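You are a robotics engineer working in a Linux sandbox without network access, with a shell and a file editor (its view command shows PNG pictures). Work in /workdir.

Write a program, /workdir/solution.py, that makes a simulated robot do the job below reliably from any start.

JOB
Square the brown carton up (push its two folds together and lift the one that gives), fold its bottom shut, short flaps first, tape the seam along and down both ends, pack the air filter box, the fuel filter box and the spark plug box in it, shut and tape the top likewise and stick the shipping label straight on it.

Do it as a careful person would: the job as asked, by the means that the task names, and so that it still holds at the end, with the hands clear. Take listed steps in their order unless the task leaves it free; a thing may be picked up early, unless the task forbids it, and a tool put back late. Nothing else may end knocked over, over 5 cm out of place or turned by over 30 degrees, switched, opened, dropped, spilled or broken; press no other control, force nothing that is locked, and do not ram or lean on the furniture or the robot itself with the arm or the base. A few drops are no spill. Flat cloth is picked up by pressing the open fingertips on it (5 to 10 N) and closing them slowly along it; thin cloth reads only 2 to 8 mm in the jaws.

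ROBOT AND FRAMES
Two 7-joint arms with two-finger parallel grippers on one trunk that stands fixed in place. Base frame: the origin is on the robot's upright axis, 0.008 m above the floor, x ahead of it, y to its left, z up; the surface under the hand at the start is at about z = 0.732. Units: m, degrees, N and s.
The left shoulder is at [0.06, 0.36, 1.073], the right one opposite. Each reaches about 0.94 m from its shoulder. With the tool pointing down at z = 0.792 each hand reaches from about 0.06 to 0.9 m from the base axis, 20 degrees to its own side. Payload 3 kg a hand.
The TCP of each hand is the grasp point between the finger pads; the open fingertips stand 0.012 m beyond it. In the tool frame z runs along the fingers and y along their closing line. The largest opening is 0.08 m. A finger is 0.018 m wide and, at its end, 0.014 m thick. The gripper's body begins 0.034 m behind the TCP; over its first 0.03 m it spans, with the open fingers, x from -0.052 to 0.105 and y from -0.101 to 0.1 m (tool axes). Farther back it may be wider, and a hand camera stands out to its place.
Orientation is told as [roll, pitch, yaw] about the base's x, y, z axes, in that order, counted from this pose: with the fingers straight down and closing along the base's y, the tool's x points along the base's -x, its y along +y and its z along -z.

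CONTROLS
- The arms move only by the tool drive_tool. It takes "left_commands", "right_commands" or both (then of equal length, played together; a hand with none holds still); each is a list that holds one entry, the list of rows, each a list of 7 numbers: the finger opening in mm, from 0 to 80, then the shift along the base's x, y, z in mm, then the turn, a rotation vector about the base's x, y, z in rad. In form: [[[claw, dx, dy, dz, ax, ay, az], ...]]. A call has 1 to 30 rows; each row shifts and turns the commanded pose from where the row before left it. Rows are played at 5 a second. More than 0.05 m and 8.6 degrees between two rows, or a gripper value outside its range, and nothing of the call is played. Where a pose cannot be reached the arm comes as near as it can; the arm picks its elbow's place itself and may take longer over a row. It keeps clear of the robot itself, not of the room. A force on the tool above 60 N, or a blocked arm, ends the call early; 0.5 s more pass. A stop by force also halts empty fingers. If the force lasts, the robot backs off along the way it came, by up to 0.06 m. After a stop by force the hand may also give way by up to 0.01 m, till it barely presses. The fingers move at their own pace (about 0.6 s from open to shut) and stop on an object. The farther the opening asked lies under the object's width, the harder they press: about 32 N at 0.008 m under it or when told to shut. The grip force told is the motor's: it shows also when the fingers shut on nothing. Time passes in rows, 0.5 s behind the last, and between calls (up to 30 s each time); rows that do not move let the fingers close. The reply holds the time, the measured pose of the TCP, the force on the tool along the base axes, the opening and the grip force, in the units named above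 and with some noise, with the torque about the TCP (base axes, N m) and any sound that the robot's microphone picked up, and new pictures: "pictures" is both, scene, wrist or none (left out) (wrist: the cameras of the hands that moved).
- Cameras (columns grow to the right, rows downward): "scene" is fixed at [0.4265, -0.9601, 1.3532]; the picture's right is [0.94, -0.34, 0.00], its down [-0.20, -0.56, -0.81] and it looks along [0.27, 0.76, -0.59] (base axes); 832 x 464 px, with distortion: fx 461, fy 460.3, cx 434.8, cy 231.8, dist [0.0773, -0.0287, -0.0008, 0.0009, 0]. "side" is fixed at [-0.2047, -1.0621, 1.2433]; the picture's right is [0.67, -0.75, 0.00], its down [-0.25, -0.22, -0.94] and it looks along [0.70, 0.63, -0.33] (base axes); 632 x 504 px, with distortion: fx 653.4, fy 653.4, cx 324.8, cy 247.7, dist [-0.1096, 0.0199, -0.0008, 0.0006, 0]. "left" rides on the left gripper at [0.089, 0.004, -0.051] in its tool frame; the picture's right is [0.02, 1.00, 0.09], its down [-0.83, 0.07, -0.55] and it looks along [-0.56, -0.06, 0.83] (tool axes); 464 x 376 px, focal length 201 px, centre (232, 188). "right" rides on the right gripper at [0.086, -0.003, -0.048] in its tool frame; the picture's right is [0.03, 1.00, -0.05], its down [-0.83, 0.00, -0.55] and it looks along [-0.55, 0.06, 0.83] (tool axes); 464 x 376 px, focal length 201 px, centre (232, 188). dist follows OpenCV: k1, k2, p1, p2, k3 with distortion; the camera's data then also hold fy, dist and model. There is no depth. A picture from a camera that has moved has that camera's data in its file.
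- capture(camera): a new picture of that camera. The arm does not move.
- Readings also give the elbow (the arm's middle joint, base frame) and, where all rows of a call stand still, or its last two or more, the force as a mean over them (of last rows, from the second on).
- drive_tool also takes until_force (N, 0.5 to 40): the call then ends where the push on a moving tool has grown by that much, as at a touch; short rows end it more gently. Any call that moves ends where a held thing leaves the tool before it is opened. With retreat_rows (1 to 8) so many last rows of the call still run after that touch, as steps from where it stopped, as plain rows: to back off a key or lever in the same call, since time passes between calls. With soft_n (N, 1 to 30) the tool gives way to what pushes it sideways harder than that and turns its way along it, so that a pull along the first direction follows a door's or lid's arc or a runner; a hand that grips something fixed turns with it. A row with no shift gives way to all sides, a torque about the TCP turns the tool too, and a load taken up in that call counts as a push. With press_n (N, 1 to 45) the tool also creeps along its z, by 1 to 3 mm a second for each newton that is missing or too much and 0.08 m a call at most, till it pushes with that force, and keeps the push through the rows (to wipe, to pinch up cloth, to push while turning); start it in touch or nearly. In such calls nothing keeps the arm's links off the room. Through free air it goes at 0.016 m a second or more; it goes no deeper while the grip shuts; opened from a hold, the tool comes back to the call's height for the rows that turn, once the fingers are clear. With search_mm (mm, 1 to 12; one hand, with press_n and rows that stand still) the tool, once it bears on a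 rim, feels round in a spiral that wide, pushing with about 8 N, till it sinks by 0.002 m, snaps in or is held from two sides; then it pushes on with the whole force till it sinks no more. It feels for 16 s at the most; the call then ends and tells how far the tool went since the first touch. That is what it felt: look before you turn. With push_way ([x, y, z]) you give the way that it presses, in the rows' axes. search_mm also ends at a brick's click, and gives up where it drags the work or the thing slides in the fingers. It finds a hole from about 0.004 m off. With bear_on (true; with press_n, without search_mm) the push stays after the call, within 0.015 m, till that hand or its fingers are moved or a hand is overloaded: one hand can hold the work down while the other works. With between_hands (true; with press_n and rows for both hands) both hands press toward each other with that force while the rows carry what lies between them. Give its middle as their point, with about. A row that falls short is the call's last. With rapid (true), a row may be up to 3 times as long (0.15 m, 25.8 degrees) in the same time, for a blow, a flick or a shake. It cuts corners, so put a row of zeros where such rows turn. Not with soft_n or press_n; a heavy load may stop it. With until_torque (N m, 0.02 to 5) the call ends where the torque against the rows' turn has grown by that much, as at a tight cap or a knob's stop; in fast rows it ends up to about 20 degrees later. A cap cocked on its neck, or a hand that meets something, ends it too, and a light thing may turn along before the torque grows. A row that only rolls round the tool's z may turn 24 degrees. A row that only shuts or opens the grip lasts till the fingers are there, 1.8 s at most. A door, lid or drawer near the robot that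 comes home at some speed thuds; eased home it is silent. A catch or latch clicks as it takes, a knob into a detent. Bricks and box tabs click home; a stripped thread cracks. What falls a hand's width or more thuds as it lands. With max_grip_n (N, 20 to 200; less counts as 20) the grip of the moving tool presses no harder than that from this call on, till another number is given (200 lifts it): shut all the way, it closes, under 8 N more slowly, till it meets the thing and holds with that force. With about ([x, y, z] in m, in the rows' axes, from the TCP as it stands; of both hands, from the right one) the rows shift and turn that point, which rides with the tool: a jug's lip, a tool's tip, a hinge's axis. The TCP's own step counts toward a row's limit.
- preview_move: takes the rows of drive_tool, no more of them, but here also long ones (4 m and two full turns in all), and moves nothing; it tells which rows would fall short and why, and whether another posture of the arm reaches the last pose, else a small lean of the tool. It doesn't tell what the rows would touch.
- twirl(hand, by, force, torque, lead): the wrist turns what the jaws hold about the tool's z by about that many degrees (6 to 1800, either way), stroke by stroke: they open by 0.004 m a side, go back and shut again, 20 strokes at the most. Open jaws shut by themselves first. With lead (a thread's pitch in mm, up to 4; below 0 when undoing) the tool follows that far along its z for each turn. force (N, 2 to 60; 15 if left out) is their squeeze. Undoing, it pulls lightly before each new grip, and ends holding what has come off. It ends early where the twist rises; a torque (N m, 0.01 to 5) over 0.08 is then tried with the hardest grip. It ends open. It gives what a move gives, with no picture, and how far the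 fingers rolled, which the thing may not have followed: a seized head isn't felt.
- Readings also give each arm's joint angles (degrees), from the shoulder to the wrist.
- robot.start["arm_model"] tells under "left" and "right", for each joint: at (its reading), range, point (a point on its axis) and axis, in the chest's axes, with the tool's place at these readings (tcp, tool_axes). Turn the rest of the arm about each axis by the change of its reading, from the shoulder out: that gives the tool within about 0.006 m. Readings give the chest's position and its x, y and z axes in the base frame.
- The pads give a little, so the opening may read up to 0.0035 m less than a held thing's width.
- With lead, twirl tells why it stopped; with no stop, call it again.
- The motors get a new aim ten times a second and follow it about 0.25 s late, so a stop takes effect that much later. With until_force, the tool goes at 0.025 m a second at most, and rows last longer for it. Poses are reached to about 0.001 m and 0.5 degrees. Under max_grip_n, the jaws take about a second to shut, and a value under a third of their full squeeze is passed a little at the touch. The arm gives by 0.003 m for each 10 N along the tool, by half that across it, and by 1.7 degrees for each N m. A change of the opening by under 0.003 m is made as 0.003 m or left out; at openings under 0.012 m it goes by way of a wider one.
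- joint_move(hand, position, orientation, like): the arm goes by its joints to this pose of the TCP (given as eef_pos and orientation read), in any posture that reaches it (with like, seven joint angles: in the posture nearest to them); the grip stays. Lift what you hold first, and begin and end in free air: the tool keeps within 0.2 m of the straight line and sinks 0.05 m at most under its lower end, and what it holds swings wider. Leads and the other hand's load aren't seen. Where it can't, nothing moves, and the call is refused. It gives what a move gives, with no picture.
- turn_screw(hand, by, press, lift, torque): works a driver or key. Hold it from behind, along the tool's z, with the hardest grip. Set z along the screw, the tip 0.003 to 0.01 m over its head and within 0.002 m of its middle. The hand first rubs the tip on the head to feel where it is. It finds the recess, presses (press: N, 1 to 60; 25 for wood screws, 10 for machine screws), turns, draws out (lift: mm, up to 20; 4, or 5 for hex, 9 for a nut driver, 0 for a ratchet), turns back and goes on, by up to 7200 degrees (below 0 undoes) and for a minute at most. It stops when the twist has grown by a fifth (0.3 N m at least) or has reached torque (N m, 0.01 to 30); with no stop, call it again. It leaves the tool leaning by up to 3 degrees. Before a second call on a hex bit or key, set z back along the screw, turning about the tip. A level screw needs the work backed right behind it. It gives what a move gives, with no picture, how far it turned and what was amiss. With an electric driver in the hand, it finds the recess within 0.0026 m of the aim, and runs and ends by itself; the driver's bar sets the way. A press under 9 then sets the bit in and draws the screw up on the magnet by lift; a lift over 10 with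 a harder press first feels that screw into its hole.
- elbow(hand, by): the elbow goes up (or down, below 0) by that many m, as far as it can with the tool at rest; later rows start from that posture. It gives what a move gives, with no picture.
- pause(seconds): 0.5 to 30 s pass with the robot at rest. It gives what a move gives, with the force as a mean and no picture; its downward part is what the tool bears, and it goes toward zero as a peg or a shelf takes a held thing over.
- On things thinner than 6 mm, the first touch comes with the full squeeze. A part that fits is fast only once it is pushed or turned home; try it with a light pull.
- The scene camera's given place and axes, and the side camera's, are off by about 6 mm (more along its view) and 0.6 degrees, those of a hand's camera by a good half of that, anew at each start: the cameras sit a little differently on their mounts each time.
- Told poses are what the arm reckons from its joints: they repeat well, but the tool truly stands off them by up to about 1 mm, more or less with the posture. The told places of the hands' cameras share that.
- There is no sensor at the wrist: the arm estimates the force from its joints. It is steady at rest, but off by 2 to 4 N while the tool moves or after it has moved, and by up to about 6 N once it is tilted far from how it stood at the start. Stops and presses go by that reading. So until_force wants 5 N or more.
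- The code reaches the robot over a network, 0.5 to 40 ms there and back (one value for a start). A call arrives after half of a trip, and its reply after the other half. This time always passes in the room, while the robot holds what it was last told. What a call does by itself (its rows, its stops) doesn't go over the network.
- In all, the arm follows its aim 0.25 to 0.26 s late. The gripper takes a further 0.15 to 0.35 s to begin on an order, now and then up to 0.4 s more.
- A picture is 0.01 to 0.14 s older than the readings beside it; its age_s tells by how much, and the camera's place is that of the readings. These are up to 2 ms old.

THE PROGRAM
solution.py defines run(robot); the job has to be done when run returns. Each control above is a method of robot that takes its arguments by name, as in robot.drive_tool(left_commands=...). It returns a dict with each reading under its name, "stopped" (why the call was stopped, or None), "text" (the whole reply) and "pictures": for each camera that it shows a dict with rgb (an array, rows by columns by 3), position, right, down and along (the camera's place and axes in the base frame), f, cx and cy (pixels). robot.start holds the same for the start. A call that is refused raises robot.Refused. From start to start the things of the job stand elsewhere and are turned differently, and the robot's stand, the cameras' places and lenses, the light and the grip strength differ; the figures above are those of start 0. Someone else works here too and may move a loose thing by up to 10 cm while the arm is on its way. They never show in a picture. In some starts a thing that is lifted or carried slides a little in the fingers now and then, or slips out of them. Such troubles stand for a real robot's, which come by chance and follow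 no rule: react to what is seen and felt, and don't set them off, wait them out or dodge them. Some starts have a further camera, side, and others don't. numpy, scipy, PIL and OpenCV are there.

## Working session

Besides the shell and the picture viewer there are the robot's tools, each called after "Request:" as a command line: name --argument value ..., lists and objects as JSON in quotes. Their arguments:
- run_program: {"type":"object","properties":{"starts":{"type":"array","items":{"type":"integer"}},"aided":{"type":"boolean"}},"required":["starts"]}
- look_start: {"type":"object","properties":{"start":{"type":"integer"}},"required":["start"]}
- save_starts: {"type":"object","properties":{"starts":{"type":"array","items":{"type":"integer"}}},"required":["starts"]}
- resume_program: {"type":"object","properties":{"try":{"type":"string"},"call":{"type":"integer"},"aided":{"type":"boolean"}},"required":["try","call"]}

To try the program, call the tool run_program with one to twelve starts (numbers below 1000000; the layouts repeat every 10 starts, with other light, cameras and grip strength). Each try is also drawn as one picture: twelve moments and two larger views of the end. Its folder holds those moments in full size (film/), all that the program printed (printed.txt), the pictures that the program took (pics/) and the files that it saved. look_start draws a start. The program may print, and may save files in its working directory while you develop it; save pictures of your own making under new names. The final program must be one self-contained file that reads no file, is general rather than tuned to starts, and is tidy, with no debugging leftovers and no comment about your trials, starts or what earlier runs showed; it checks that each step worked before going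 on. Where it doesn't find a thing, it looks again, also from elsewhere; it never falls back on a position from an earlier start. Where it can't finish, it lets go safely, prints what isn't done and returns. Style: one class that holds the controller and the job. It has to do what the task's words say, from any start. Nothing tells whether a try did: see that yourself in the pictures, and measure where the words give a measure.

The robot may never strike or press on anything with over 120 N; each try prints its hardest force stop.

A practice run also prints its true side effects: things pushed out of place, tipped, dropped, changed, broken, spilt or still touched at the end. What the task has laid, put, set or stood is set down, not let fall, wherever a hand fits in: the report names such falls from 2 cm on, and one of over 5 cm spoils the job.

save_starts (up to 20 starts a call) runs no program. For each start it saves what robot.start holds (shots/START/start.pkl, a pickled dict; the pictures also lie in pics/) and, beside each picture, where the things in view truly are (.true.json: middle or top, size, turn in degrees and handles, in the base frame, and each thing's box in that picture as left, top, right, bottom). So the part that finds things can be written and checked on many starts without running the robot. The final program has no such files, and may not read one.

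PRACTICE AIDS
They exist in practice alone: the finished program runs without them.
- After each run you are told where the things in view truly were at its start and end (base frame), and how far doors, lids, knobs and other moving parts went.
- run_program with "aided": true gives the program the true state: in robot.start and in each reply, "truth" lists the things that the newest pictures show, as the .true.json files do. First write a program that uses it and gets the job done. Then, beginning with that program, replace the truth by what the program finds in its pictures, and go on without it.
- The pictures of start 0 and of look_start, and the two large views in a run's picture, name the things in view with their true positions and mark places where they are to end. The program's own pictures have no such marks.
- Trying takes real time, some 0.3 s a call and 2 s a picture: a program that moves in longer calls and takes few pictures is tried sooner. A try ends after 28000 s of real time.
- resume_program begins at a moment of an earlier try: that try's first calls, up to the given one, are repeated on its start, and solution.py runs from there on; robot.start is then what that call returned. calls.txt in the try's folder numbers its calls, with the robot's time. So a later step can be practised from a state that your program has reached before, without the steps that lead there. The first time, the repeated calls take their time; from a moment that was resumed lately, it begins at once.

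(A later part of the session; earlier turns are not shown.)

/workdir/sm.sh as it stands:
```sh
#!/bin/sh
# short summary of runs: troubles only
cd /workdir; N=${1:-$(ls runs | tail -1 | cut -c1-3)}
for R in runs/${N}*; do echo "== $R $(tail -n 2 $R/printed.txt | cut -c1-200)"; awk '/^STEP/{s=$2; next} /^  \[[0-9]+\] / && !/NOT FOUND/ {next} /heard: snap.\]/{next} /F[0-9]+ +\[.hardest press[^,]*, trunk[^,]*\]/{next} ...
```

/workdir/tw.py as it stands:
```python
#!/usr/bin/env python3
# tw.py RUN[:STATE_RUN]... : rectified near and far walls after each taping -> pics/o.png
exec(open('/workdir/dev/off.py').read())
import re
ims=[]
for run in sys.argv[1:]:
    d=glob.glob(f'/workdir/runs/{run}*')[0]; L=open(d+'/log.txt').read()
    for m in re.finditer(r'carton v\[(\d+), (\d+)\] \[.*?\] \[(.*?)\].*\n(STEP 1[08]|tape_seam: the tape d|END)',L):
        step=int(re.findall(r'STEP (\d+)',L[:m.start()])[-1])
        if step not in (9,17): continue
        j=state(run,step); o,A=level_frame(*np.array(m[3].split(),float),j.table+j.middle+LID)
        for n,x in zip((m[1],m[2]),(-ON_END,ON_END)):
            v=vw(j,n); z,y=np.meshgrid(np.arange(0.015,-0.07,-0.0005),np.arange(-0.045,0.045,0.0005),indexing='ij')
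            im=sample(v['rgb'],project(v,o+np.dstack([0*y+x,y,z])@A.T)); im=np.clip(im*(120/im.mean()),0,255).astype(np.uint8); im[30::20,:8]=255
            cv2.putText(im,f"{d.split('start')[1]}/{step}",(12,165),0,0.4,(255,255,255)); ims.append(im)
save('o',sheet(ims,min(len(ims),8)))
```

```bash
cd /workdir && cat src/h_job.py
```

```text
    # ------------------------------------------------------------ the job

    def survey(self):
        views = self.balance_colours(self.overview())
        self.find_all(views)
        spot = next(self.free_places(np.array([0.6, -0.1, self.table]), 0.045))
        hand = 'left' if spot[1] > 0 else 'right'
        probes = [(hand, (TIP * Z, turn(Z, yaw) @ TOOL_DOWN, 15), 0) for yaw in range(-90, 90, 30)]
        probe = probes[self.grip_costs(probes, (spot, np.eye(3)), self.obstacles()).argmin()][1]
        self.travel(hand, [shifted(probe, spot + 0.03 * Z)])
        self.table = self.touch(hand, -0.06 * Z)[2] - TIP
        self.nudge(hand, 0.06 * Z)
        self.find('carton', views)
        self.calibrate_cameras()
        self.find_all(self.overview())

    def clear_work_area(self):
        for name in sorted(('gun', *GOODS), key=lambda name: self.handiness(name, self.frames[name])):
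            if self.awkwardness(name, self.frames[name]) > 0.8:
                self.attempt(self.clear_away, name)

    def make_room(self):
        self.choose_places()
        self.clear_work_area()

    def slide_carton(self):
        """Draws or pushes the flat carton to where both arms reach its folds."""
        work = squaring_work()
        presses = [(hand, pressing(x * X + 3 * CARD * Z, 90, lean, 80), abs(x - WIDTH / 2) * 5 + lean / 100)
                   for hand in HANDS for x in (0.035, WIDTH / 2, 0.115) for lean in (0, 20)]
        for _ in range(7):
            now, goal, force = self.frames['carton'], self.squaring_place, 8
            if apart(now, goal) < 0.03 and self.burden(now, *work)[0] < self.burden(goal, *work)[0] + 0.4:
                return
            if 'carton' in self.clinging:
                shift = (within(goal, FLAT_CARTON)[0] - within(now, FLAT_CARTON)[0]) @ now[1]
                most = shift * np.eye(3)[np.abs(shift).argmax()]
                goal, presses, force = shifted(goal, now[1] @ (most - shift)), box_pushes(FLAT_CARTON, unit(most), 80), 0
                if self.grip_costs(presses, now, self.obstacles('carton')).min() > 1.5:
                    self.swept = np.vstack([self.swept, np.r_[within(now, presses[0][1])[0], 0.08]])
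                    self.clear_work_area()
            if not self.drag('carton', goal, presses, force):
                self.make_room()

    def square_up(self):
        self.find('carton')
        if self.forms['carton'][0] < 6 and apart(self.frames['carton'], self.squaring_place) > 0.03:
            self.make_room()
            self.slide_carton()
        angle = self.forms['carton'][0]
        paths = placed(self.frames['carton'], raising_paths(min(angle, 89)))
        outward = {hand: -SIDE[hand] * self.frames['carton'][1] @ X for hand in HANDS}
        self.travel_both({hand: [shifted(path[0], 0.008 * outward[hand] + 0.06 * Z)] + path for hand, path in paths.items()})
        self.move({hand: [shifted(path[0], 0.008 * outward[hand] + 0.008 * Z)] for hand, path in paths.items()})
        for hand in HANDS if angle < 6 else ['left']:
            lowest = min((self.aimed[hand][1] @ [x, 0, TIP])[2] for x in (-TIP_HALF, TIP_HALF))
            error = self.touch(hand, -0.025 * Z)[2] + lowest - self.table
            paths[hand] = [shifted(point, error * Z) for point in paths[hand]]
            self.nudge(hand, 0.005 * Z)
        self.move({hand: path[:3] for hand, path in paths.items()}, step=0.003, hold=1)
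        self.move({hand: path[2:] for hand, path in paths.items()}, step=0.014, hold=1)
        self.move({'left': [shifted(paths['left'][-1], out * outward['left'] + up * Z) for out, up in ((0.015, 0.015), (0.06, 0.16), (0.2, 0.24))]})
        beyond = [at_lifted_fold(a, 0, 0.006 * sin(a)) for a in (*range(95, 131, 5), 133)]
        self.move(placed(self.frames['carton'], {'right': beyond}), step=0.02)
        self.call('pause', seconds=30)
        self.move(placed(self.frames['carton'], {'right': [at_lifted_fold(a, 0, 0.004) for a in (*range(130, 94, -5), 92)]}), step=0.02, hold=1)
        self.nudge('right', 0.06 * Z, step=0.01)
        self.note('carton', self.frames['carton'], [88])
        self.find('carton')
        if abs(self.forms['carton'][0] - 90) > 7:
            raise RuntimeError('the carton has not stayed square')

    def clamp_carton(self, axis, half, begin, rolls, height, goal, end):
        """Clamps the carton between the hands at a point, rolls them from one angle to another, and sets that point down in a goal frame."""
        frame = self.frames['carton']
        start = placed(frame, clamping_paths(axis, half, [(begin, rolls[0], gap) for gap in (0.03, 0.012, -0.008)]))
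        turning = joined(*[placed(blend(frame, goal, share), clamping_paths(axis, half, [
            ((begin + (end - begin) * share) * LEVEL + height * Z, np.interp(share, (0, 1), rolls), -0.008)])) for share in np.linspace(0, 1, 21)])
        finish = placed(goal, clamping_paths(axis, half, [(end + 0.0005 * Z, rolls[1], gap) for gap in (-0.008, 0.012, 0.03)]))
        self.travel_both(joined(start, turning, finish))
        free = {hand: self.force(hand) for hand in HANDS}
        self.move(start, step=0.006, hold=2)
        if sum((free[hand] - self.force(hand)) @ frame[1] @ axis * SIDE[hand] for hand in HANDS) < 10:
            raise RuntimeError('the hands do not feel the carton between them')
        self.move(turning, step=0.014)
        self.move(finish, step=0.007)

    def stand_on_flaps(self):
        """Stands the tube up with its bottom flaps on top."""
        if not self.middle:
            angle = self.forms['carton'][0]
            goal = within(self.work_place, (0 * X, turn(Z, -QUARTER_TURN)))
            self.clamp_carton(X, ON_END, WIDTH / 2 * cos(angle) * X + ON_SIDE * Z, (20, -70), 0.17, goal, ON_FLAPS * Z)
            self.middle = ON_FLAPS
            self.note('carton', goal, [angle, 0, 0, 0, 0])
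        self.find('carton')

    def carry_carton(self, goal, angle):
        """Takes the carton by its long flaps to a place, and sets its walls to an angle on the way."""
        frame, (now, *flaps) = self.frames['carton'], self.forms['carton']
        skew = WIDTH / 2 * (cos(now) - cos(angle))

        def pinch(share, rise, opening):
            paths = pinching_paths(self.middle, flaps[::2], rise, opening)
            return placed(blend(frame, goal, share), {hand: [shifted(path[0], -SIDE[hand] * skew * share * X)] for hand, path in paths.items()})

        carrying = joined(*[pinch(share, 0.003, 0) for share in np.linspace(0, 1, 20)])
        self.travel_both(joined(pinch(0, 0.04, 40), carrying))
        if self.move(pinch(0, 0, 40), until_force=8):
            raise RuntimeError('a finger came down on a flap')
        self.move(pinch(0, 0, 0), hold=2, max_grip_n=20)
        if min(map(self.gap, HANDS)) < 0.001:
            raise RuntimeError('the fingers missed a flap')
        self.move(carrying, hold=2)
        for rise, opening in ((0, 0), (0, 40), (0.04, 40)):
            self.move(pinch(1, rise, opening), hold=1)
        self.note('carton', goal, [angle, *flaps])
        self.find('carton')

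    def shift_carton(self, goal):
        point = max(self.middle, 0.08) * Z
        self.clamp_carton(-Y, ON_SIDE, point, (0, 0), point[2] + 0.008, goal, point)
        self.note('carton', goal)
        self.find('carton')

    def bring_carton(self, goal):
        """Sees to it that the standing carton is at a place: by its long flaps while they are open, or else by its walls."""
        for _ in range(4):
            if apart(self.frames['carton'], goal) < 0.025:
                return
            if max(self.forms['carton'][1::2]) < 20:
                self.carry_carton(goal, self.forms['carton'][0])
            else:
                self.shift_carton(goal)

    def turn_lengthwise(self):
        """Turns the tube to its place and trues its corners."""
        for _ in range(4):
            if apart(self.frames['carton'], self.work_place) > 0.012 or abs(self.forms['carton'][0] - 90) > 1.2:
                self.carry_carton(self.work_place, 90)

    def work_flaps(self, make_paths, *legs, dwell=0):
        """Takes both hands to the first stage of some work on two flaps and through its legs, resting before the last."""
        paths = [placed(self.frames['carton'], make_paths(self.middle, stages)) for stages in legs]
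        self.travel_both(joined(*paths))
        for leg in paths[:-1]:
            if self.move(leg, until_force=24):
                raise RuntimeError('a flap does not give')
        self.call('pause', seconds=dwell)
        self.move(paths[-1], step=0.012, slack=0.03)

    def spread_long_flaps(self):
        """Bends the long flaps outward, so that the hands get in between them."""
        self.bring_carton(self.work_place)
        angle, *flaps = self.forms['carton']
        if max(flaps[::2]) > -35:
            inside = -0.014 - FLAP * sin(max(*flaps[::2], 0))
            self.work_flaps(long_flap_paths, [(inside, 0.095, 20), (inside, 0.05, 20)] + [pulling_out(a) for a in range(0, 91, 10)],
                            [pulling_out(a) for a in range(80, 29, -10)] + [(0.03, 0.13, 20)], dwell=20)
            self.note('carton', self.frames['carton'], [angle, -50, flaps[1], -50, flaps[3]])
            self.find('carton')
            if max(self.forms['carton'][1::2]) > -35:
                raise RuntimeError('a long flap has not stayed out')

    def fold_short_flaps(self):
        """Bends the short flaps far enough in for them to spring back to level."""
        self.spread_long_flaps()
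        angle, *flaps = self.forms['carton']
        first = min(*flaps[1::2], 60)
        fold = [(a, np.interp(a, (0, 90), (0.05, 0.03)), 0) for a in np.linspace(first, 155, 17)]
        self.work_flaps(short_flap_paths, [(first, 0.1, 0.01), (first, 0.05, 0.01)] + fold,
                        [(a, 0.03, 0) for a in range(145, 69, -10)] + [(20, 0.1, 0)], dwell=30)
        self.note('carton', self.frames['carton'], [angle, flaps[0], 90, flaps[2], 90])
        self.find('carton')
        if min(self.forms['carton'][2::2]) < 78:
            raise RuntimeError('a short flap has not stayed down')

    def fold_long_flaps(self):
        self.bring_carton(self.work_place)
        angle, *flaps = self.forms['carton']
        fold = [pushing_in(a) for a in np.linspace(min(flaps[::2]) - 12, 98, 16)]
        self.work_flaps(long_flap_paths, [(fold[0][0] + 0.03, 0.09, 45), (fold[0][0] + 0.02, *fold[0][1:])] + fold,
                        [pushing_in(a) for a in range(90, 29, -10)] + [(0.05, 0.12, 30)], dwell=25)
        self.note('carton', self.frames['carton'], [angle, 50, 90, 50, 90])
        self.find('carton')
        if min(self.forms['carton'][1::2]) < 38:
            raise RuntimeError('a long flap has not stayed in')

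    def view_carton(self, hand, eye, target, body=None):
        """A view whose places are told from the middle of the lid."""
        origin, axes = shifted(self.frames['carton'], (self.middle + LID) * Z)
        return self.view_from(hand, origin + axes @ eye, origin + axes @ target, None if body is None else axes @ body)

    def gun_path(self, *stages):
        grip = opened(self.held['right'][1], 0)
        return placed(self.frames['carton'], {'right': [within(gun_at(self.middle, *stage), grip) for stage in stages]})

    def lid_path(self, *stages):
        return placed(self.frames['carton'], {'left': [on_lid(self.middle, *stage) for stage in stages]})

    def fetch_gun(self):
        self.clear_away('gun')
        self.bring_carton(self.work_place)
        self.gun_rest = self.frames['gun']
        self.take('gun', lambda: self.best_grip('gun', lambda hand, grip, reluctance: np.inf if reluctance else 0))
        self.travel('right', self.gun_path((0.15, 0.075, 90), (0.15, -0.05, 96), (-0.05, 0, 40), (-0.122, -0.045, 40))['right'])
        self.find('carton', [self.view_carton('left', eye, -0.06 * Z) for eye in ((-0.12, 0.2, 0.16), (-0.24, 0.02, 0.15))])
        if apart(self.frames['carton'], self.work_place) > 0.035:
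            raise RuntimeError('the carton has been moved')
        self.check_gun_grip(self.view_carton('left', (-0.1, 0.01, 0.2), (0.15, 0, 0.11), Z))

    def press_roller(self, *stage):
        """Aims the gun at a stage, and returns how far the arm gives at the roller, in the carton's axes."""
        self.move(self.gun_path(stage), step=0.004, swing=1.5, hold=1)
        reached, aimed = (within(within(pose, inverse(self.held['right'][1])), (GUN_ROLLER, np.eye(3)))[0]
                          for pose in (self.pose('right'), self.aimed['right']))
        return (reached - aimed) @ self.frames['carton'][1]

    def press_on_end(self, x, rise, slope):
        """Twists the roller against an end wall till the tape is heard and the arm has given a little more. Returns the twist."""
        self.heard, since = '', []
        for twist in np.sign(x) * np.r_[1:5, 6:27:2]:
            give = np.sign(x) * self.press_roller(x, rise, slope, twist)[0]
            if 'rip' in self.heard:
                since.append(give)
                if give > since[0] + 0.0015 or len(since) > 4:
                    break
        if not since:
            raise RuntimeError('the tape has not taken hold')
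        return twist

    def press_on_lid(self, x, slope):
        """Lowers the roller till it bears on the lid, and returns its rise there."""
        for rise in ROLLER_RADIUS - np.arange(0.004, 0.02, 0.003):
            give = self.press_roller(x, rise, slope)[2]
            if give > 0.002:
                return rise + give
        raise RuntimeError('the roller has not met the lid')

    def lay_tape(self):
        """Draws tape up the far end, along the seam and down the near end, while the left hand holds the flaps down."""
        self.travel('left', self.lid_path((-0.08, 0, 0.05))['left'])
        self.move(self.lid_path((-0.08, 0, -0.0127)), step=0.008, hold=1)
        self.note('carton', self.frames['carton'], [self.forms['carton'][0], 90, 90, 90, 90])
        self.confirm_carton()
        twist = self.tape_far_end()
        top = self.press_on_lid(0.101, 90)
        self.move(self.gun_path((0.099, top - 0.004, 90), (0.07, top - 0.004, 96), (0.017, top - 0.004, 96)), step=0.005)
        self.move(self.lid_path((-0.08, 0, 0.04), (-0.08, 0.2, 0.05)), step=0.015)
        trailing = top - 0.004, 40, twist - 1.5
        stages = (0.017, top - 0.004, 96, 0), (-0.009, top - 0.004, 75, 0), (-0.053, *trailing)
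        self.move(self.gun_path(*np.linspace(*stages[:2], 9, endpoint=False), *np.linspace(*stages[1:], 16)))
        self.travel('left', self.lid_path((0.04, 0.17, 0.055, 26))['left'])
        self.move(self.lid_path((0.04, 0.05, 0.025, 26)))
        self.move(self.lid_path((0.04, 0.05, -0.011, 26)), step=0.005, hold=1)
        self.move(self.gun_path((-ON_END, *trailing), *[(-TAPE_REACH - x, top - drop, 40) for x, drop in (
            (0, 0.004), (0.009, 0.008), (0.009, 0.018))]), step=0.004, swing=3)
        self.tape_near_end()
        self.move(self.lid_path((0.04, 0.05, 0.04, 26), (0, 0.25, 0.06, 26)), step=0.02)

    def tape_far_end(self):
        """Rolls up the far end and over its edge. Returns the twist that this takes."""
        self.move(self.gun_path((0.152, 0.025, 90), (0.147, -TAPE_END, 85)))
        twist = self.press_on_end(TAPE_REACH, -TAPE_END, 85)
        self.move(self.gun_path((TAPE_REACH, -0.002, 85, twist), (TAPE_REACH, 0.006, 85, 2),
                                (TAPE_REACH - 0.008, 0.015, 87), (TAPE_REACH - 0.019, 0.015, 90)), step=0.005, swing=3)
        return twist

    def tape_near_end(self):
        """Rolls down the near end and tips the gun there till its blade cuts the tape."""
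        x = 0.002 - TAPE_REACH
        twist = self.press_on_end(x, -0.011, 40)
        self.move(self.gun_path((x, 0.002 - TAPE_END, 40, twist)), step=0.004)
        for slope in range(48, 73, 6):
            if not self.heard.endswith('snap'):
                self.move(self.gun_path((x, -TAPE_END, slope)), swing=2, hold=2)
        self.move(self.gun_path((x - 0.036, -0.045, 60)), step=0.005, swing=4)

    def lay_gun_down(self, frame):
        if self.held:
            self.put('right', frame)
        else:
            self.find('gun')
        for _ in range(3):
            if self.stances['gun'] or self.handiness('gun', self.frames['gun']) > IMPOSSIBLE:
                self.park('gun')
            if apart(self.frames['gun'], frame) > 0.03:
                self.relocate('gun', frame)

    def tape_shows(self):
        """Whether the long flaps lie shut and a strip stands out from the card along the seam and down both ends."""
        views = [self.view_carton(hand, (-0.2 * SIDE[hand], 0, 0.11), -0.08 * SIDE[hand] * X) for hand in HANDS]
        self.find('carton', views)
        origin, axes = shifted(self.frames['carton'], (self.middle + LID) * Z)
        for line in [np.linspace(-0.1 * X, 0.1 * X, 21)] + [np.linspace((x, 0, -0.012), (x, 0, -0.04), 8) for x in (-ON_END, ON_END)]:
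            points, shows = origin + (line[:, None] + np.outer((-0.04, -0.01, 0.01, 0.04), Y)) @ axes.T, False
            for view in views if line[0, 2] == 0 else [views[int(line[0, 0] > 0)]]:
                tone = sample(cv2.blur(view['tones'], (5, 3)), project(view, points))
                shows |= np.linalg.norm(tone[:, [1, 2]] - tone[:, [0, 3]], axis=-1).min(1) > 0.05
            if shows.mean() < 0.7:
                return False
        return min(self.forms['carton'][1::2]) > 80

    def tape_seam(self):
        self.attempt(self.fetch_gun)
        self.lay_tape()
        self.attempt(self.lay_gun_down, self.gun_rest)
        if not self.tape_shows():
            raise RuntimeError('the tape does not lie as it should')

    def turn_over(self):
        self.find('carton')
        if self.middle == ON_FLAPS:
            self.bring_carton(self.work_place)
        angle = self.forms['carton'][0]
        for stance, (begin, roll, height, end), middle, form in (
                (ON_FLAPS, (ON_FLAPS * Z, 45, 0.185, ON_END * Z), ON_END, [angle, 90, 90, 90, 90]),
                (ON_END, (ON_END * Z - 0.035 * X, 62, 0.16, (LID + 0.035) * Z), LID, [180 - angle, 0, 0, 0, 0])):
            if self.middle == stance:
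                self.clamp_carton(-Y, ON_SIDE, begin, (roll, roll - 90), height, self.work_place, end)
                self.middle = middle
                self.note('carton', self.work_place, form)
                self.find('carton')

    def in_carton_frame(self, name):
        return (corners(self.boxes[name][0]) - self.frames['carton'][0]) @ self.frames['carton'][1]

    def packing_path(self, name, hand, grip):
        under = self.boxes['air filter box'][0][2][2] * 2 if name == 'fuel filter box' else 0.005
        facing = 0 * X, turn(Z, 180 * (grip[1][0, 0] < 0))
        return [within(within(self.frames['carton'], pose), within(facing, opened(grip, self.aimed[hand][2])))
                for pose in packing_poses(name, hand, 2 * CARD + under)]

    def stowed(self, name):
        """Whether a box lies in the carton, under its rim, clear of the short flaps' swing and of the next box's place."""
        x, _, z = self.in_carton_frame(name).T
        depth = LID + SHORT_CREASE - z
        return (self.in_carton(self.frames[name][0]) and depth.min() > 0 and np.hypot(END_WALL - np.abs(x), depth).min() > FLAP - 0.012
                and (name != 'spark plug box' or x.max() < -0.028))

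    def spread_fingers(self, hand, path):
        """Makes room at the end of a path into the carton by opening the empty fingers there."""
        if not self.move({hand: [opened(point, 0) for point in path]}, step=0.01, until_force=9):
            self.move({hand: [opened(path[-1], opening) for opening in (*range(14, 71, 7), 50)]})
        self.move({hand: [opened(path[1], 50), opened(path[0], 80)]}, step=0.015)

    def pack(self, name):
        def bias(hand, grip, reluctance):
            return np.inf if reluctance else easiest(hand, self.packing_path(name, hand, grip))[1].max()

        self.find(name)
        if self.stowed(name) and self.handiness(name, self.frames[name]) > IMPOSSIBLE:
            return
        if self.stances[name] or not self.in_carton(self.frames[name][0]):
            self.park(name, 1.5)
        self.bring_carton(self.work_place)
        hand = self.take(name, lambda: self.best_grip(name, bias))
        grip = self.held[hand][1]
        self.travel(hand, self.packing_path(name, hand, grip))
        self.find('carton', [self.picture(hand)])
        path = self.packing_path(name, hand, grip)
        self.travel(hand, path)
        if self.move({hand: path}, step=0.01, swing=3, until_force=9) and apart(self.aimed[hand], path[-1]) > 0.012:
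            raise RuntimeError(f'the {name} met something on its way in')
        self.let_go(hand, 2000 * self.boxes[name][0][2][1] + 11)
        self.note(name, self.resting(name, place_of(within(self.aimed[hand], inverse(grip)))))
        self.move({hand: [opened(shifted(point, 0.025 * Z), self.aimed[hand][2]) for point in path[:0:-1]]}, step=0.01, swing=4)
        self.move({hand: [opened(path[0], 80)]})
        self.find(name, [self.picture(hand)])
        if name == 'spark plug box' and -0.032 < self.in_carton_frame(name)[:, 0].max() < -0.009:
            self.spread_fingers(hand, self.packing_path('air filter box', hand, grip))
            self.find(name, [self.picture(hand)])
        if not self.stowed(name):
            raise RuntimeError(f'the {name} does not lie well in the carton')

    def label_place(self):
        return within(self.frames['carton'], LABEL_PLACE)

    def clear_feeder(self):
        """Sets the shut carton aside if it stands where a hand has to go under the label."""
        def gap(place):
            return clearance(filled(within(self.frames['feeder'], PEELING_ROOM)),
                             [within(level_frame(*place, self.table), block((LENGTH, WIDTH, 2 * LID)))])

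        self.find('feeder')
        for _ in range(4):
            now = place_of(self.frames['carton'])
            if gap(now) < 0.015:
                goal = self.best_place_for(labelling_work(), [now + y * Y for y in np.arange(-0.2, 0.21, 0.04)],
                                           lambda place: np.linalg.norm((place - now) / (0.5, 0.5, 30)) + (max(0.04 - gap(place), 0) / 0.015) ** 2)
                self.shift_carton(goal)

    def peel_label(self):
        """Takes the label off its feeder by its free end."""
        def cost(choice):
            hand, way = choice
            return max(self.grip_costs([(hand, point, 0) for point in path], frame, self.obstacles(name)).max() for name, frame, path in (
                ('feeder', self.frames['feeder'], peeling_path(way)), ('carton', self.label_place(), laying_path(way)))) - 0.15 * way * SIDE[hand]

        for _ in range(4):
            hand, way = min(itertools.product(HANDS, (1, -1)), key=cost)
            top = self.frames['feeder'][0] + FEEDER[2] * Z
            self.find('feeder', [self.view_from(hand, top + 0.2 * Z - 0.08 * X, top)])
            planned = self.frames['feeder']
            self.travel(hand, [within(planned, point) for point in peeling_path(way)])
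            self.find('feeder', [self.picture(hand)])
            if apart(planned, self.frames['feeder']) < 0.008:
                break
        path = [within(self.frames['feeder'], point) for point in peeling_path(way)]
        if self.move({hand: path[:3]}, until_force=10):
            raise RuntimeError('the fingers met the feeder')
        self.grip(hand, 0, 20)
        self.move({hand: path[3:]}, step=0.006)
        if self.fit('feeder', [self.picture(hand)], place_of(self.frames['feeder']))[0] > 0.7:
            raise RuntimeError('the label is still on its feeder')
        self.held[hand] = 'label', label_grip(0.01 - LABEL[0] / 2, 0, 32, 0, way)

    def pinning_pose(self, hand, place):
        """The pose on the label's far end that leaves the other arm the most room to draw back."""
        pins = pinning_grips(hand)
        holder = arm_spheres(OTHER[hand], self.joints(OTHER[hand])[None])[0, :-4]
        holder = np.vstack([holder, holder - np.r_[0.08 * place[1][:, 0], 0]])
        joints = easiest(hand, [within(place, pin) for _, pin, _ in pins])[0]
        near = np.maximum(0.08 - separation(arm_spheres(hand, joints)[:, :-4], holder), 0)
        return within(place, pins[np.argmin(self.grip_costs(pins, place, self.obstacles('carton')) + (near / 0.04) ** 2)][1])

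    def stick_label(self):
        """Lays the label on the lid, where the other hand pins it while the fingers are peeled off its glue."""
        for hand, (_, grip) in list(self.held.items()):
            other, laying = OTHER[hand], laying_path(np.sign(grip[1][1, 0]))
            self.travel(hand, [within(self.label_place(), point) for point in laying])
            self.find('carton', [self.view_carton(other, (0, -0.22 * SIDE[hand], 0.2), 0 * X)])
            place = self.label_place()
            self.move({hand: [within(place, point) for point in laying]}, step=0.005)
            pin = self.pinning_pose(other, place)
            over = shifted(pin, 0.045 * Z)
            self.travel(other, [shifted(over, 0.1 * SIDE[other] * Y), over, pin])
            self.move({other: [over]})
            self.move({other: [shifted(pin, -0.004 * Z)]}, step=0.004, hold=1)
            self.let_go(hand, 16)
            self.nudge(hand, place[1] @ [-0.06, 0, 0], step=0.003)
            self.nudge(hand, place[1] @ [-0.08, 0, 0.05], step=0.01, slack=0.1)
            self.move({other: [over]}, step=0.005)
        self.note('label', self.label_place())

    def press_label(self):
        hand = 'left' if self.frames['label'][0][1] > 0 else 'right'
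        self.retire(OTHER[hand])
        presses = [within(self.frames['label'], (x * X + (TIP + rise) * Z, TOOL_DOWN, 36)) for x in (0.04, 0, -0.04) for rise in (0.04, -0.007, 0.02)]
        self.travel(hand, presses)
        for i in range(0, len(presses), 3):
            self.move({hand: presses[i:i + 2]}, step=0.006, hold=3)
            self.move({hand: presses[i + 2:i + 3]}, step=0.006)
        views = [self.view_carton(hand, (0, 0.03 * SIDE[hand], 0.24), 0 * X)]
        self.find('carton', views)
        if not self.locate('label', views) or not self.in_carton(self.frames['label'][0]):
            raise RuntimeError('the label does not show on the lid')
        if abs(wrap(place_of(self.frames['label'])[2] - place_of(self.frames['carton'])[2])) > 8:
            self.flaws.append('sticking the label on straight')

    def tidy_up(self):
        self.lay_gun_down(self.homes['gun'])
        for hand in HANDS:
            self.retire(hand)

    def steps(self):
        return [('finding the things', self.survey),
                ('making room', self.make_room),
                ('drawing the carton near', self.slide_carton),
                ('checking the cameras', self.calibrate_cameras),
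                ('squaring the carton up', self.square_up),
                ('standing it bottom up', self.stand_on_flaps),
                ('turning it lengthwise', self.turn_lengthwise),
                ('folding the short bottom flaps', self.fold_short_flaps),
                ('folding the long bottom flaps', self.fold_long_flaps),
                ('taping the bottom', self.tape_seam),
                ('turning the carton over', self.turn_over),
                ('opening its top', self.spread_long_flaps),
                *[('packing the ' + name, self.pack, name) for name in GOODS],
                ('folding the short top flaps', self.fold_short_flaps),
                ('folding the long top flaps', self.fold_long_flaps),
                ('taping the top', self.tape_seam),
                ('making way to the label', self.clear_feeder),
                ('peeling the label off', self.peel_label),
                ('sticking it on', self.stick_label),
                ('pressing it down', self.press_label),
                ('putting the tape gun back', self.tidy_up)]

    def run(self):
        steps = self.steps()
        for i, (_, *step) in enumerate(steps):
            try:
                self.attempt(*step)
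            except RuntimeError:
                self.flaws += [name for name, *_ in steps[i:]]
                break
        print('Not done: ' + ', '.join(self.flaws) if self.flaws else 'The carton is packed, taped and labelled.')


def run(robot):
    CartonPacker(robot).run()
```

```bash
cd /workdir && cat src/g_handling.py src/b_paths.py
```

```text
    # ------------------------------------------------------------ handling

    def touch(self, hand, way, force=6):
        """Moves on till the tool meets something, and returns where it stands then."""
        if not self.nudge(hand, way, step=0.003, until_force=force):
            raise RuntimeError(f'the {hand} hand felt nothing')
        self.nudge(hand, 0.001 * unit(way), hold=1)
        return self.pose(hand)[0]

    def grip_gently(self, hand, width):
        """Shuts the jaws on a light box a little farther each time, till they just hold it.

        They go by whole millimetres from where they stand; easing the order off at once keeps them from pressing on.
        """
        point, target = self.aimed[hand], 1.02 * width
        for _ in range(12):
            self.grip(hand, width + 6)
            target = 1000 * self.gap(hand) - np.ceil(1000 * self.gap(hand) - target + 0.3)
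            self.move({hand: [(point[0], point[1] @ turn(Y, 1.15), target), opened(point, target + 1.3)]}, hold=3)
            if self.squeeze(hand) > 2.2:
                return

    def reach_for(self, name, choose):
        """Sets the open fingers round a thing, by the grip that choose() gives for it as it lies. Returns the hand and the grip."""
        doubted, confirmed = None, False
        for _ in range(8):
            hand, grip = choose()
            planned, stance = within(self.frames[name], grip), self.stances[name]
            self.travel(hand, [opened(raised(hand, planned, planned[0][2] + 0.09), 80), planned])
            if not self.locate(name, [self.picture(hand)]) and not confirmed:
                self.find(name)
                confirmed = apart(within(self.frames[name], grip), planned) < 0.01
                continue
            goal = within(self.frames[name], grip)
            if apart(goal, planned) > 0.025 or stance != self.stances[name]:
                continue
            self.move({hand: [shifted(goal, 0.03 * Z)]})
            if self.move({hand: [goal]}, until_force=10):
                raise RuntimeError(f'the fingers met something over the {name}')
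            if doubted and apart(doubted, goal) < 0.005 or not self.has_moved(name, self.picture(hand)):
                return hand, grip
            doubted = goal
            self.nudge(hand, 0.05 * Z, slack=0.05)
        raise RuntimeError(f'the {name} does not stay where it is seen')

    def take(self, name, choose):
        """Grips a thing and lifts it. Returns the hand."""
        hand, grip = self.reach_for(name, choose)
        _, axes, half = self.model(name, self.forms[name])[1][0]
        width = 2000 * np.abs(axes[1]) @ half
        if name in GOODS:
            self.grip_gently(hand, width)
        else:
            self.grip(hand, 0)
        if self.squeeze(hand) < 1 or not 0.6 * width < 1000 * self.gap(hand) < width + 22:
            raise RuntimeError(f'the fingers missed the {name}')
        self.held[hand] = name, settled(grip)
        self.homes.setdefault(name, self.frames[name])
        self.nudge(hand, 0.025 * Z, step=0.01)
        return hand

    def best_grip(self, name, bias):
        """The easiest hand and grip for a thing; a bias adds to the cost of each way to take it."""
        grips = self.grips(name)
        costs = self.grip_costs(grips, self.frames[name], self.obstacles(name)) + [bias(*grip) for grip in grips]
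        if costs.min() > IMPOSSIBLE:
            raise RuntimeError(f'the {name} cannot be got at')
        return grips[costs.argmin()][:2]

    def put(self, hand, frame):
        """Sets what a hand holds down on the table."""
        name, grip = self.held[hand]
        goal = opened(within(frame, self.release(name, hand, grip, frame)[1]), self.aimed[hand][2])
        self.travel(hand, [shifted(goal, 0.03 * Z), goal])
        self.move({hand: [shifted(goal, -0.001 * Z)]}, step=0.004, until_force=8)
        self.leave(hand, frame)

    def leave(self, hand, frame):
        """Lets go of a thing that has been set down at a place, and looks where it has come to lie."""
        name, grip = self.held[hand]
        self.let_go(hand, 80 if self.stances[name] else grip[2])
        self.note(name, frame)
        away = shifted(self.aimed[hand], 0.015 * Z - 0.025 * self.aimed[hand][1][:, 2])
        self.move({hand: [away, opened(raised(hand, away, away[0][2] + 0.05), 80)]}, hold=1)
        self.find(name, [self.picture(hand)])

    def let_go(self, hand, opening):
        del self.held[hand]
        self.grip(hand, opening)

    def drag(self, name, goal, presses, force):
        """Slides a thing toward a place, unless it has been moved meanwhile: under the fingertips, or with no force before them."""
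        now = self.frames[name]
        costs = sum(self.grip_costs(presses, frame, self.obstacles(name)) for frame in (now, goal))
        if min(costs, default=np.inf) > IMPOSSIBLE:
            raise RuntimeError(f'the {name} cannot be got at')
        hand, press, _ = presses[costs.argmin()]
        self.find(name, [self.view_from(hand, within(now, press)[0] + 0.26 * Z, within(now, press)[0])])
        if apart(now, self.frames[name]) > 0.03:
            return False
        path = [within(blend(self.frames[name], goal, share), press) for share in np.linspace(0, 1 if force else 1 + 0.01 / apart(now, goal), 6)]
        self.travel(hand, [shifted(path[0], 0.025 * Z)] + path)
        depth = self.touch(hand, -0.04 * Z, min(force, 10))[2] - path[0][0][2] - force / STIFFNESS if force else 0
        self.move({hand: [shifted(point, depth * Z) for point in path]}, step=0.005, swing=2, until_force=force + 20)
        self.nudge(hand, 0.04 * Z, step=0.01)
        self.note(name, goal)
        self.find(name, [self.view_from(hand, path[-1][0] + 0.26 * Z, path[-1][0])])
        if apart(self.frames[name], goal) > 0.5 * apart(now, goal):
            self.clinging.add(name)
        return True

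    def draw_near(self, name):
        """Slides a thing to where it can be gripped. A box that clings more to the table than to the fingers is pushed."""
        box = self.model(name, self.forms[name])[2][0]
        if name == 'gun':
            self.drag(name, *self.handy_place(name, lambda way: gun_presses(self.stances[name])), 18)
        elif name in self.clinging:
            self.drag(name, *self.handy_place(name, lambda way: box_pushes(box, way)), 0)
        else:
            self.drag(name, *self.handy_place(name, lambda way: box_presses(box, way)), 5)

    def relocate(self, name, frame):
        def bias(hand, grip, _):
            return self.release(name, hand, grip, frame)[0]

        self.put(self.take(name, lambda: self.best_grip(name, bias)), frame)

    def flip_gun(self):
        """Turns the upturned gun over, at a place with room for that, in a loose grip that lets it swing."""
        now, work = self.frames['gun'], flipping_work()

        def reluctance(place):
            frame = level_frame(*place, self.table)
            room = clearance(self.burden(frame, *work)[1], self.obstacles('gun'))
            return apart(now, frame) + 0.3 * (apart(now, frame) > 0.001) + (max(0.03 - room, 0) / 0.015) ** 2

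        self.boxes['gun'] = []
        places = itertools.product((0.6, 0.7, 0.8), np.arange(-0.75, -0.2, 0.1), range(0, 360, 30))
        place = self.best_place_for(work, [place_of(now), *places], reluctance)
        self.note('gun', now)
        if apart(now, place) > 0.001:
            self.relocate('gun', place)
        path = flipping_path()
        self.take('gun', lambda: ('right', opened(path[0], 60)))
        self.move(placed(self.frames['gun'], {'right': path[1:]}), step=0.015, swing=5, max_grip_n=20, slack=0.04)
        self.stances['gun'] = 0
        self.leave('right', within(self.frames['gun'], ((path[0][0] + path[-1][0]) * X, turn(Z, 180))))

    def park(self, name, tolerance=0.8):
        """Sees to it that a thing lies flat, out of the way and handy."""
        for _ in range(6):
            now = self.frames[name]
            hard = self.handiness(name, now)
            if hard > 1.5 and self.middle and not self.in_carton(now[0]) and clearance(np.r_[now[0], 0.15], self.boxes['carton']) < 0:
                self.bring_carton(self.place_clear_of(name))
                hard = self.handiness(name, now)
            if hard > 3 if name == 'gun' else hard > tolerance and not self.in_carton(now[0]):
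                self.draw_near(name)
            elif name == 'gun' and self.stances[name] == UPSIDE_DOWN:
                self.flip_gun()
            else:
                awkward = self.awkwardness(name, now)
                better = self.parking_place(name) if awkward > tolerance or self.stances[name] else now
                if not self.stances[name] and self.awkwardness(name, better) > awkward - 0.4:
                    return
                self.relocate(name, better)

    def clear_away(self, name):
        self.find(name)
        self.park(name)

    def back_off(self):
        """Draws the hands back and up. A box or the gun is put back, or else lowered till it rests on something."""
        for hand in HANDS:
            with contextlib.suppress(RuntimeError):
                if self.squeeze(hand) > 1 and hand not in self.held:
                    self.grip(hand, min(1000 * self.gap(hand) + 20, 80))
                self.nudge(hand, 0.02 * Z - 0.04 * self.aimed[hand][1][:, 2], step=0.015)
        for hand in [hand for hand, (name, _) in self.held.items() if name != 'label']:
            with contextlib.suppress(RuntimeError):
                self.put(hand, self.frames[self.held[hand][0]])
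            if hand in self.held:
                with contextlib.suppress(RuntimeError):
                    self.nudge(hand, (self.table - self.aimed[hand][0][2]) * Z, until_force=7)
            if hand in self.held:
                self.let_go(hand, 70)

    def attempt(self, step, *arguments, tries=4):
        """Each step begins by looking, so one that fails is begun again."""
        for left in reversed(range(tries)):
            try:
                return step(*arguments)
            except RuntimeError as trouble:
                print(f'{step.__name__}: {trouble}')
                self.back_off()
                if not left:
                    raise RuntimeError(trouble) from None


# ---------------------------------------------------------------- hand poses
# They are told in the carton's frame: on the table under its middle, x along its length and z up.
# While it lies crosswise x points to the robot's right; once it stands lengthwise, away from the robot.

def at_fold(side, lean, x, z):
    """The fingertips' inner edge at a fold of the flat carton."""
    axes = aim(-cos(lean) * Z - side * sin(lean) * X, side * X)
    return x * X + z * Z - axes @ [-TIP_HALF, 0, TIP], axes, 50


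def at_lifted_fold(angle, inward, down, lean=0):
    return at_fold(1, lean, LENGTH / 2 + WIDTH * cos(angle) - inward, CARD + WIDTH * sin(angle) - down)


def raising_paths(start):
    """Both folds are pushed together and the right one is lifted from an angle till the walls stand upright."""
    edge = -LENGTH / 2
    left = [at_fold(-1, 9, edge - 0.006, 0.0045), at_fold(-1, 9, edge + 0.003, 0.0035)]
    if start < 6:
        fold = LENGTH / 2 + WIDTH
        left.append(at_fold(-1, 9, edge + 0.008, 0.0035))
        right = [at_fold(1, 15, fold + 0.006, 0.007), at_fold(1, 15, fold - 0.003, 0.007), at_fold(1, 15, fold - 0.008, 0.013)]
    else:
        right = [at_lifted_fold(start, inward, 0.003, np.clip(25 - start / 2, 0, 15)) for inward in (-0.01, 0.003)]
    for angle in (6, 9, 12, 16, *range(20, 91, 5)):
        if angle > start:
            left.append(at_fold(-1, 9 if angle <= 20 else 15, edge + np.interp(angle, (20, 25, 66, 90), (6, 3, 3, -23)) / 1000, 0.0035))
            right.append(at_lifted_fold(angle, np.interp(angle, (20, 25, 50, 55), (7, 4, 4, 2)) / 1000,
                                        np.interp(angle, (20, 55), (0.002, 0.007)), np.clip(25 - angle / 2, 0, 15)))
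    return {'left': left, 'right': right}


def clamping_paths(axis, half, stages, slope=9):
    """The hands face each other along an axis that points to the right one. Stages: (middle, roll, gap)."""
    paths = {}
    for hand in HANDS:
        out = -SIDE[hand] * axis
        paths[hand] = []
        for middle, roll, gap in stages:
            axes = turn(axis, roll) @ aim(-cos(slope) * out - sin(slope) * Z, Z)
            paths[hand].append((middle + out * (half + gap) - axes @ [TIP_HALF, 0, TIP], axes, 60))
    return paths


def pinching_paths(middle, angles, rise, opening):
    """Each hand has the free edge of a long flap between its fingers. The flaps stand upright or are bent outward."""
    paths = {}
    for hand, angle, lean in zip(('right', 'left'), angles, (-5, 20)):
        out = SIDE[hand] * Y
        span = cos(angle) * Z - sin(angle) * out
        x, lean, camera = (-SIDE[hand] * 0.07, lean, -SIDE[hand]) if max(angles) > -30 else (-0.03, 20, -1)
        edge = x * X + SIDE_WALL * out + (middle + LONG_CREASE) * Z + (FLAP - 0.012 + rise) * span
        paths[hand] = [(edge, aim(sin(lean) * X - cos(lean) * span, camera * X), opening)]
    return paths


def long_flap_paths(middle, stages):
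    """The inner fingertips at (outward, up, lean) from the creases of the long flaps."""
    paths = {hand: [] for hand in HANDS}
    for hand, (outward, up, lean) in itertools.product(HANDS, stages):
        out = SIDE[hand] * Y
        axes = aim(-cos(lean) * Z - sin(lean) * out, -X)
        tip = out * (SIDE_WALL + outward) + (middle + LONG_CREASE + up) * Z
        paths[hand].append((tip - TIP * axes[:, 2] + 0.04 * (cos(lean) * out - sin(lean) * Z), axes, 80))
    return paths


def pulling_out(angle, radius=0.05):
    return radius * sin(angle) - CARD / 2 * cos(angle), radius * cos(angle) + CARD / 2 * sin(angle), 20


def pushing_in(angle):
    lean = np.interp(angle, (20, 70), (45, 28))
    behind = TIP_THICK if angle < 90 - lean else 0
    radius = np.interp(angle, (-20, 10), (0.052, 0.04)) + behind
    return (CARD / 2 * cos(angle) - radius * sin(angle) + behind * cos(lean),
            CARD / 2 * sin(angle) + radius * cos(angle) - behind * sin(lean), lean)


def short_flap_paths(middle, stages):
    """Both fingertips of each hand on a short flap. Stages: (its angle, distance from its crease, gap)."""
    paths = {hand: [] for hand in HANDS}
    for (hand, leans), (angle, radius, gap) in itertools.product((('left', (25, 35, 20)), ('right', (-8, 5, 10))), stages):
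        out, lean = -SIDE[hand] * X, np.interp(angle, (0, 100, 160), leans)
        axes = aim(-cos(lean) * Z - sin(lean) * out, out)
        along, off = cos(angle) * Z - sin(angle) * out, cos(angle) * out + sin(angle) * Z
        touch = END_WALL * out + (middle + SHORT_CREASE) * Z + radius * along + (CARD / 2 + gap) * off
        edge = TIP_HALF * np.clip((angle + lean - 90) / 15, -1, 1)
        paths[hand].append((touch - axes @ [edge, 0, TIP], axes, 30))
    return paths


def on_lid(middle, x, y, rise, lean=0, opening=80):
    """The fingertips on the shut flaps; a leaning hand comes from the left."""
    axes = aim(-cos(lean) * Z - sin(lean) * Y, -Y if lean else -X)
    return np.array([x, y, middle + LID + TIP * cos(lean) + TIP_HALF * sin(lean) + rise]), axes, opening


def gun_at(middle, x, rise, slope, twist=0):
    """The gun's pose with its roller at x and so far over the lid, its handle sloping up toward the robot.

    A twist about the grip presses the roller on, and leaves the gun's true slope as it is when the arm or the jaws give.
    """
    axes, twisted = (aim(-Y, cos(angle) * X - sin(angle) * Z) for angle in (slope, slope + twist))
    return x * X + (middle + LID + rise) * Z - axes @ GUN_ROLLER + (axes - twisted) @ gun_grip()[0], twisted


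def gun_lying(height, slope, roll=0):
    """The gun's pose, from the table under the handle's middle."""
    axes = turn(Y, -slope) @ turn(X, roll)
    return height * Z - GUN_HEIGHT * axes[:, 2], axes


def gun_grip(lean=8, tilt=0, way=-1):
    """The tool's pose on the handle, in the gun's frame; near the head its weight turns it least in the fingers."""
    return 0.052 * X + GUN_HEIGHT * Z, turn(X, tilt) @ aim(sin(lean) * X - cos(lean) * Z, way * X), 60 - abs(tilt) / 2


def flipping_path(end=-0.04, length=0.292):
    """The upturned gun is lifted by its handle's end till it hangs, swung through under the hand, and laid on its other side."""
    stages = [(0, GUN_STANCES[UPSIDE_DOWN][0], 8), *[(0, length + 0.03, lean) for lean in (8, 75, 0)]]
    stages += [(length * sin(angle), length * cos(angle), 0) for angle in np.linspace(0, 84, 8)]
    return [((end + x) * X + z * Z, gun_grip(lean)[1], 0) for x, z, lean in stages]


def box_grip(size, way, lean=27):
    """The tool's pose on a box, in the frame at the middle of its base; the camera is toward way * x."""
    along, depth = 0.016 * (lean == 27), 0.012 if lean < 40 else 0.004
    return (way * min(along, size[0] / 2 - 0.014) * X + max(size[2] - depth, 0.024) * Z,
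            aim(way * sin(lean) * X - cos(lean) * Z, way * X), min(1000 * size[1] + 22, 80))


def pressing(point, yaw, lean, opening):
    """The fingertips' lower edge on a point."""
    axes = turn(Z, yaw) @ aim(sin(lean) * X - cos(lean) * Z, X)
    return point - axes @ [-TIP_HALF * np.sign(lean), 0, TIP], axes, opening


def box_presses(box, way):
    """The ways to draw a box along by its top, as (hand, waypoint, reluctance); it is pressed toward its rear, lest it roll."""
    x, y, z = box[2]
    return [(hand, pressing(np.array([end * (x - 0.014), -way[1] * (y - 0.01), 2 * z]), yaw, lean, 0), lean / 100 + abs(end) / 5)
            for hand in HANDS for end in (0, -1, 1) for yaw in range(0, 360, 15) for lean in (0, 20, 32)]


def box_pushes(box, way, opening=0):
    """The ways to push a box from behind, square to one of its sides: with both fingers, or with one of the open jaws round it."""
    if np.abs(way).max() < 0.99:
        return []
    rear, height, jaws = ((box[0] - way * box[2]) * LEVEL, turn(Z, heading(way))), 2 * box[2][2], 2 * np.abs(way) @ box[2] + 0.024
    pushes = [(pressing(-0.021 * X + (height / 2 - 0.003) * Z, yaw, lean, opening), lean / 100)
              for yaw in range(0, 360, 180 if opening else 15) for lean in (0, 20, 32, 42)]
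    for tilt in (0, np.degrees(np.arctan2(height - 0.015, jaws + TIP_THICK))) if jaws < 0.08 else ():
        pushes += [(within((-0.011 * X + (height - 0.012) * Z, turn(Z, skew) @ turn(Y, tilt)), pressing(jaws / 2 * X, yaw, lean, 1000 * jaws)),
                    (lean + tilt + abs(skew)) / 100) for skew in (-15, 0, 15) for yaw in (-90, 90) for lean in (0, 20, 32, 42)]
    return [(hand, within(rear, push), reluctance) for hand in HANDS for push, reluctance in pushes]


def gun_presses(stance):
    """The ways to draw the gun along: by its roll, or else by its handle."""
    roll = within(gun_lying(*GUN_STANCES[stance]), (GUN_ROLL, np.eye(3)))[0] + (0.054 if stance % 2 else GUN_HEIGHT) * Z
    handle = -0.03 * X + (GUN_STANCES[stance][0] + 0.005) * Z
    return [('right', pressing(top, yaw, lean, opening), lean / 100 + reluctance) for top, opening, reluctance in ((roll, 20, 0), (handle, 0, 1))
            for yaw in range(0, 360, 15) for lean in (0, 20, 32)]


def settled(grip, tilt=0):
    """A grip once the thing has turned square to the jaws, and with the hand tilted from there."""
    closing = grip[1][:, 1] * np.sign(grip[1][1, 1])
    return grip[0], turn(X, tilt) @ Rotation.from_quat([*np.cross(closing, Y), 1 + closing[1]]).as_matrix() @ grip[1], grip[2]


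def label_grip(x, rise, pitch, opening, way):
    """The tool points along x and down, and its fingers close on the label's faces."""
    return x * X + rise * Z, aim(cos(pitch) * X - sin(pitch) * Z, way * Y), opening


def peeling_path(way):
    """In the label's frame: one finger goes under its free end, and it is lifted off its feeder."""
    edge = -LABEL[0] / 2
    return [label_grip(edge + x, FEEDER[2] + rise, 32, opening, way)
            for x, rise, opening in ((-0.03, 0.08, 46), (-0.02, 0.02, 46), (0.01, 0.02, 46), (0.01, 0.02, 0), (0.015, 0.06, 0), (0.015, 0.13, 0))]


def laying_path(way):
    """From the label's place on the lid: its hanging end comes down first and is laid flat."""
    return [label_grip(x, rise, 40, 0, way) for x, rise in ((-0.018, 0.13), (-0.018, 0.08), (-0.037, 0.055), (-0.047, 0.035))]


def pinning_grips(hand):
    """From the label's place on the lid: the ways to set the shut fingertips on its far end, from the hand's own side."""
    return [(hand, pressing(0.04 * X, -SIDE[hand] * yaw, lean, 0), lean / 200) for yaw in range(60, 181, 15) for lean in (0, 20, 32)]


def packing_poses(name, hand, base):
    """The poses of a box on its way down, for a hand that has its camera toward the box's x.

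    The boxes lie crosswise and keep clear of the short flaps' swing: the slim one beside a stack of the others.
    """
    if name == 'spark plug box':
        stages = [(0.103 * sin(tilt), base + 0.03 + tilt / 1200, tilt) for tilt in range(0, -29, -7)]
    else:
        stages = [(0.008, base + rise, 0) for rise in (0.04, 0)]
    return [(x * X + z * Z, turn(Y, -tilt) @ turn(Z, -90 * SIDE[hand])) for x, z, tilt in [(0, 0.18, 0), *stages]]


def joined(*many):
    return {hand: [point for paths in many for point in paths.get(hand, ())] for hand in HANDS}
```

```bash
cd /workdir && ./sm.sh 118 30; ./tw.py 118_start110 118_start114 118_start115 118_start116
```

```text
== runs/118_start110 
17:END (call 581, t 1257, cpu 49)
== runs/118_start114 
17:END (call 484, t 1080, cpu 32)
== runs/118_start115 
9: [348] drive_tool F20 ['right hand OOR: row 3 (row 3: joint 6 at its end (1 is at the shoulder); short by 0.004 m and 1.0 degrees)']
9:tape_seam: the right hand fell short of its aim
9: [355] drive_tool F2 stopped in row 5 (right hand): the held thing left the tool; the commanded pose is now the measured one ['heard: thud']
13: [553] drive_tool F2 stopped in row 24 (left hand): the held thing left the tool; the commanded pose is now the measured one []
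13:pack: it slipped out of the fingers
13: [562] air fi v[562] [0.0] NOT FOUND
13: [566] air fi v[564, 566] [0.01] NOT FOUND
13:pack: the air filter box cannot be got at
13:RuntimeError: the air filter box cannot be got at
== runs/118_start116 
9:tape_seam: the roller has not met the lid
9:fetch_gun: the carton has been moved
9:tape_seam: the roller has not met the lid
9:RuntimeError: the roller has not met the lid
```

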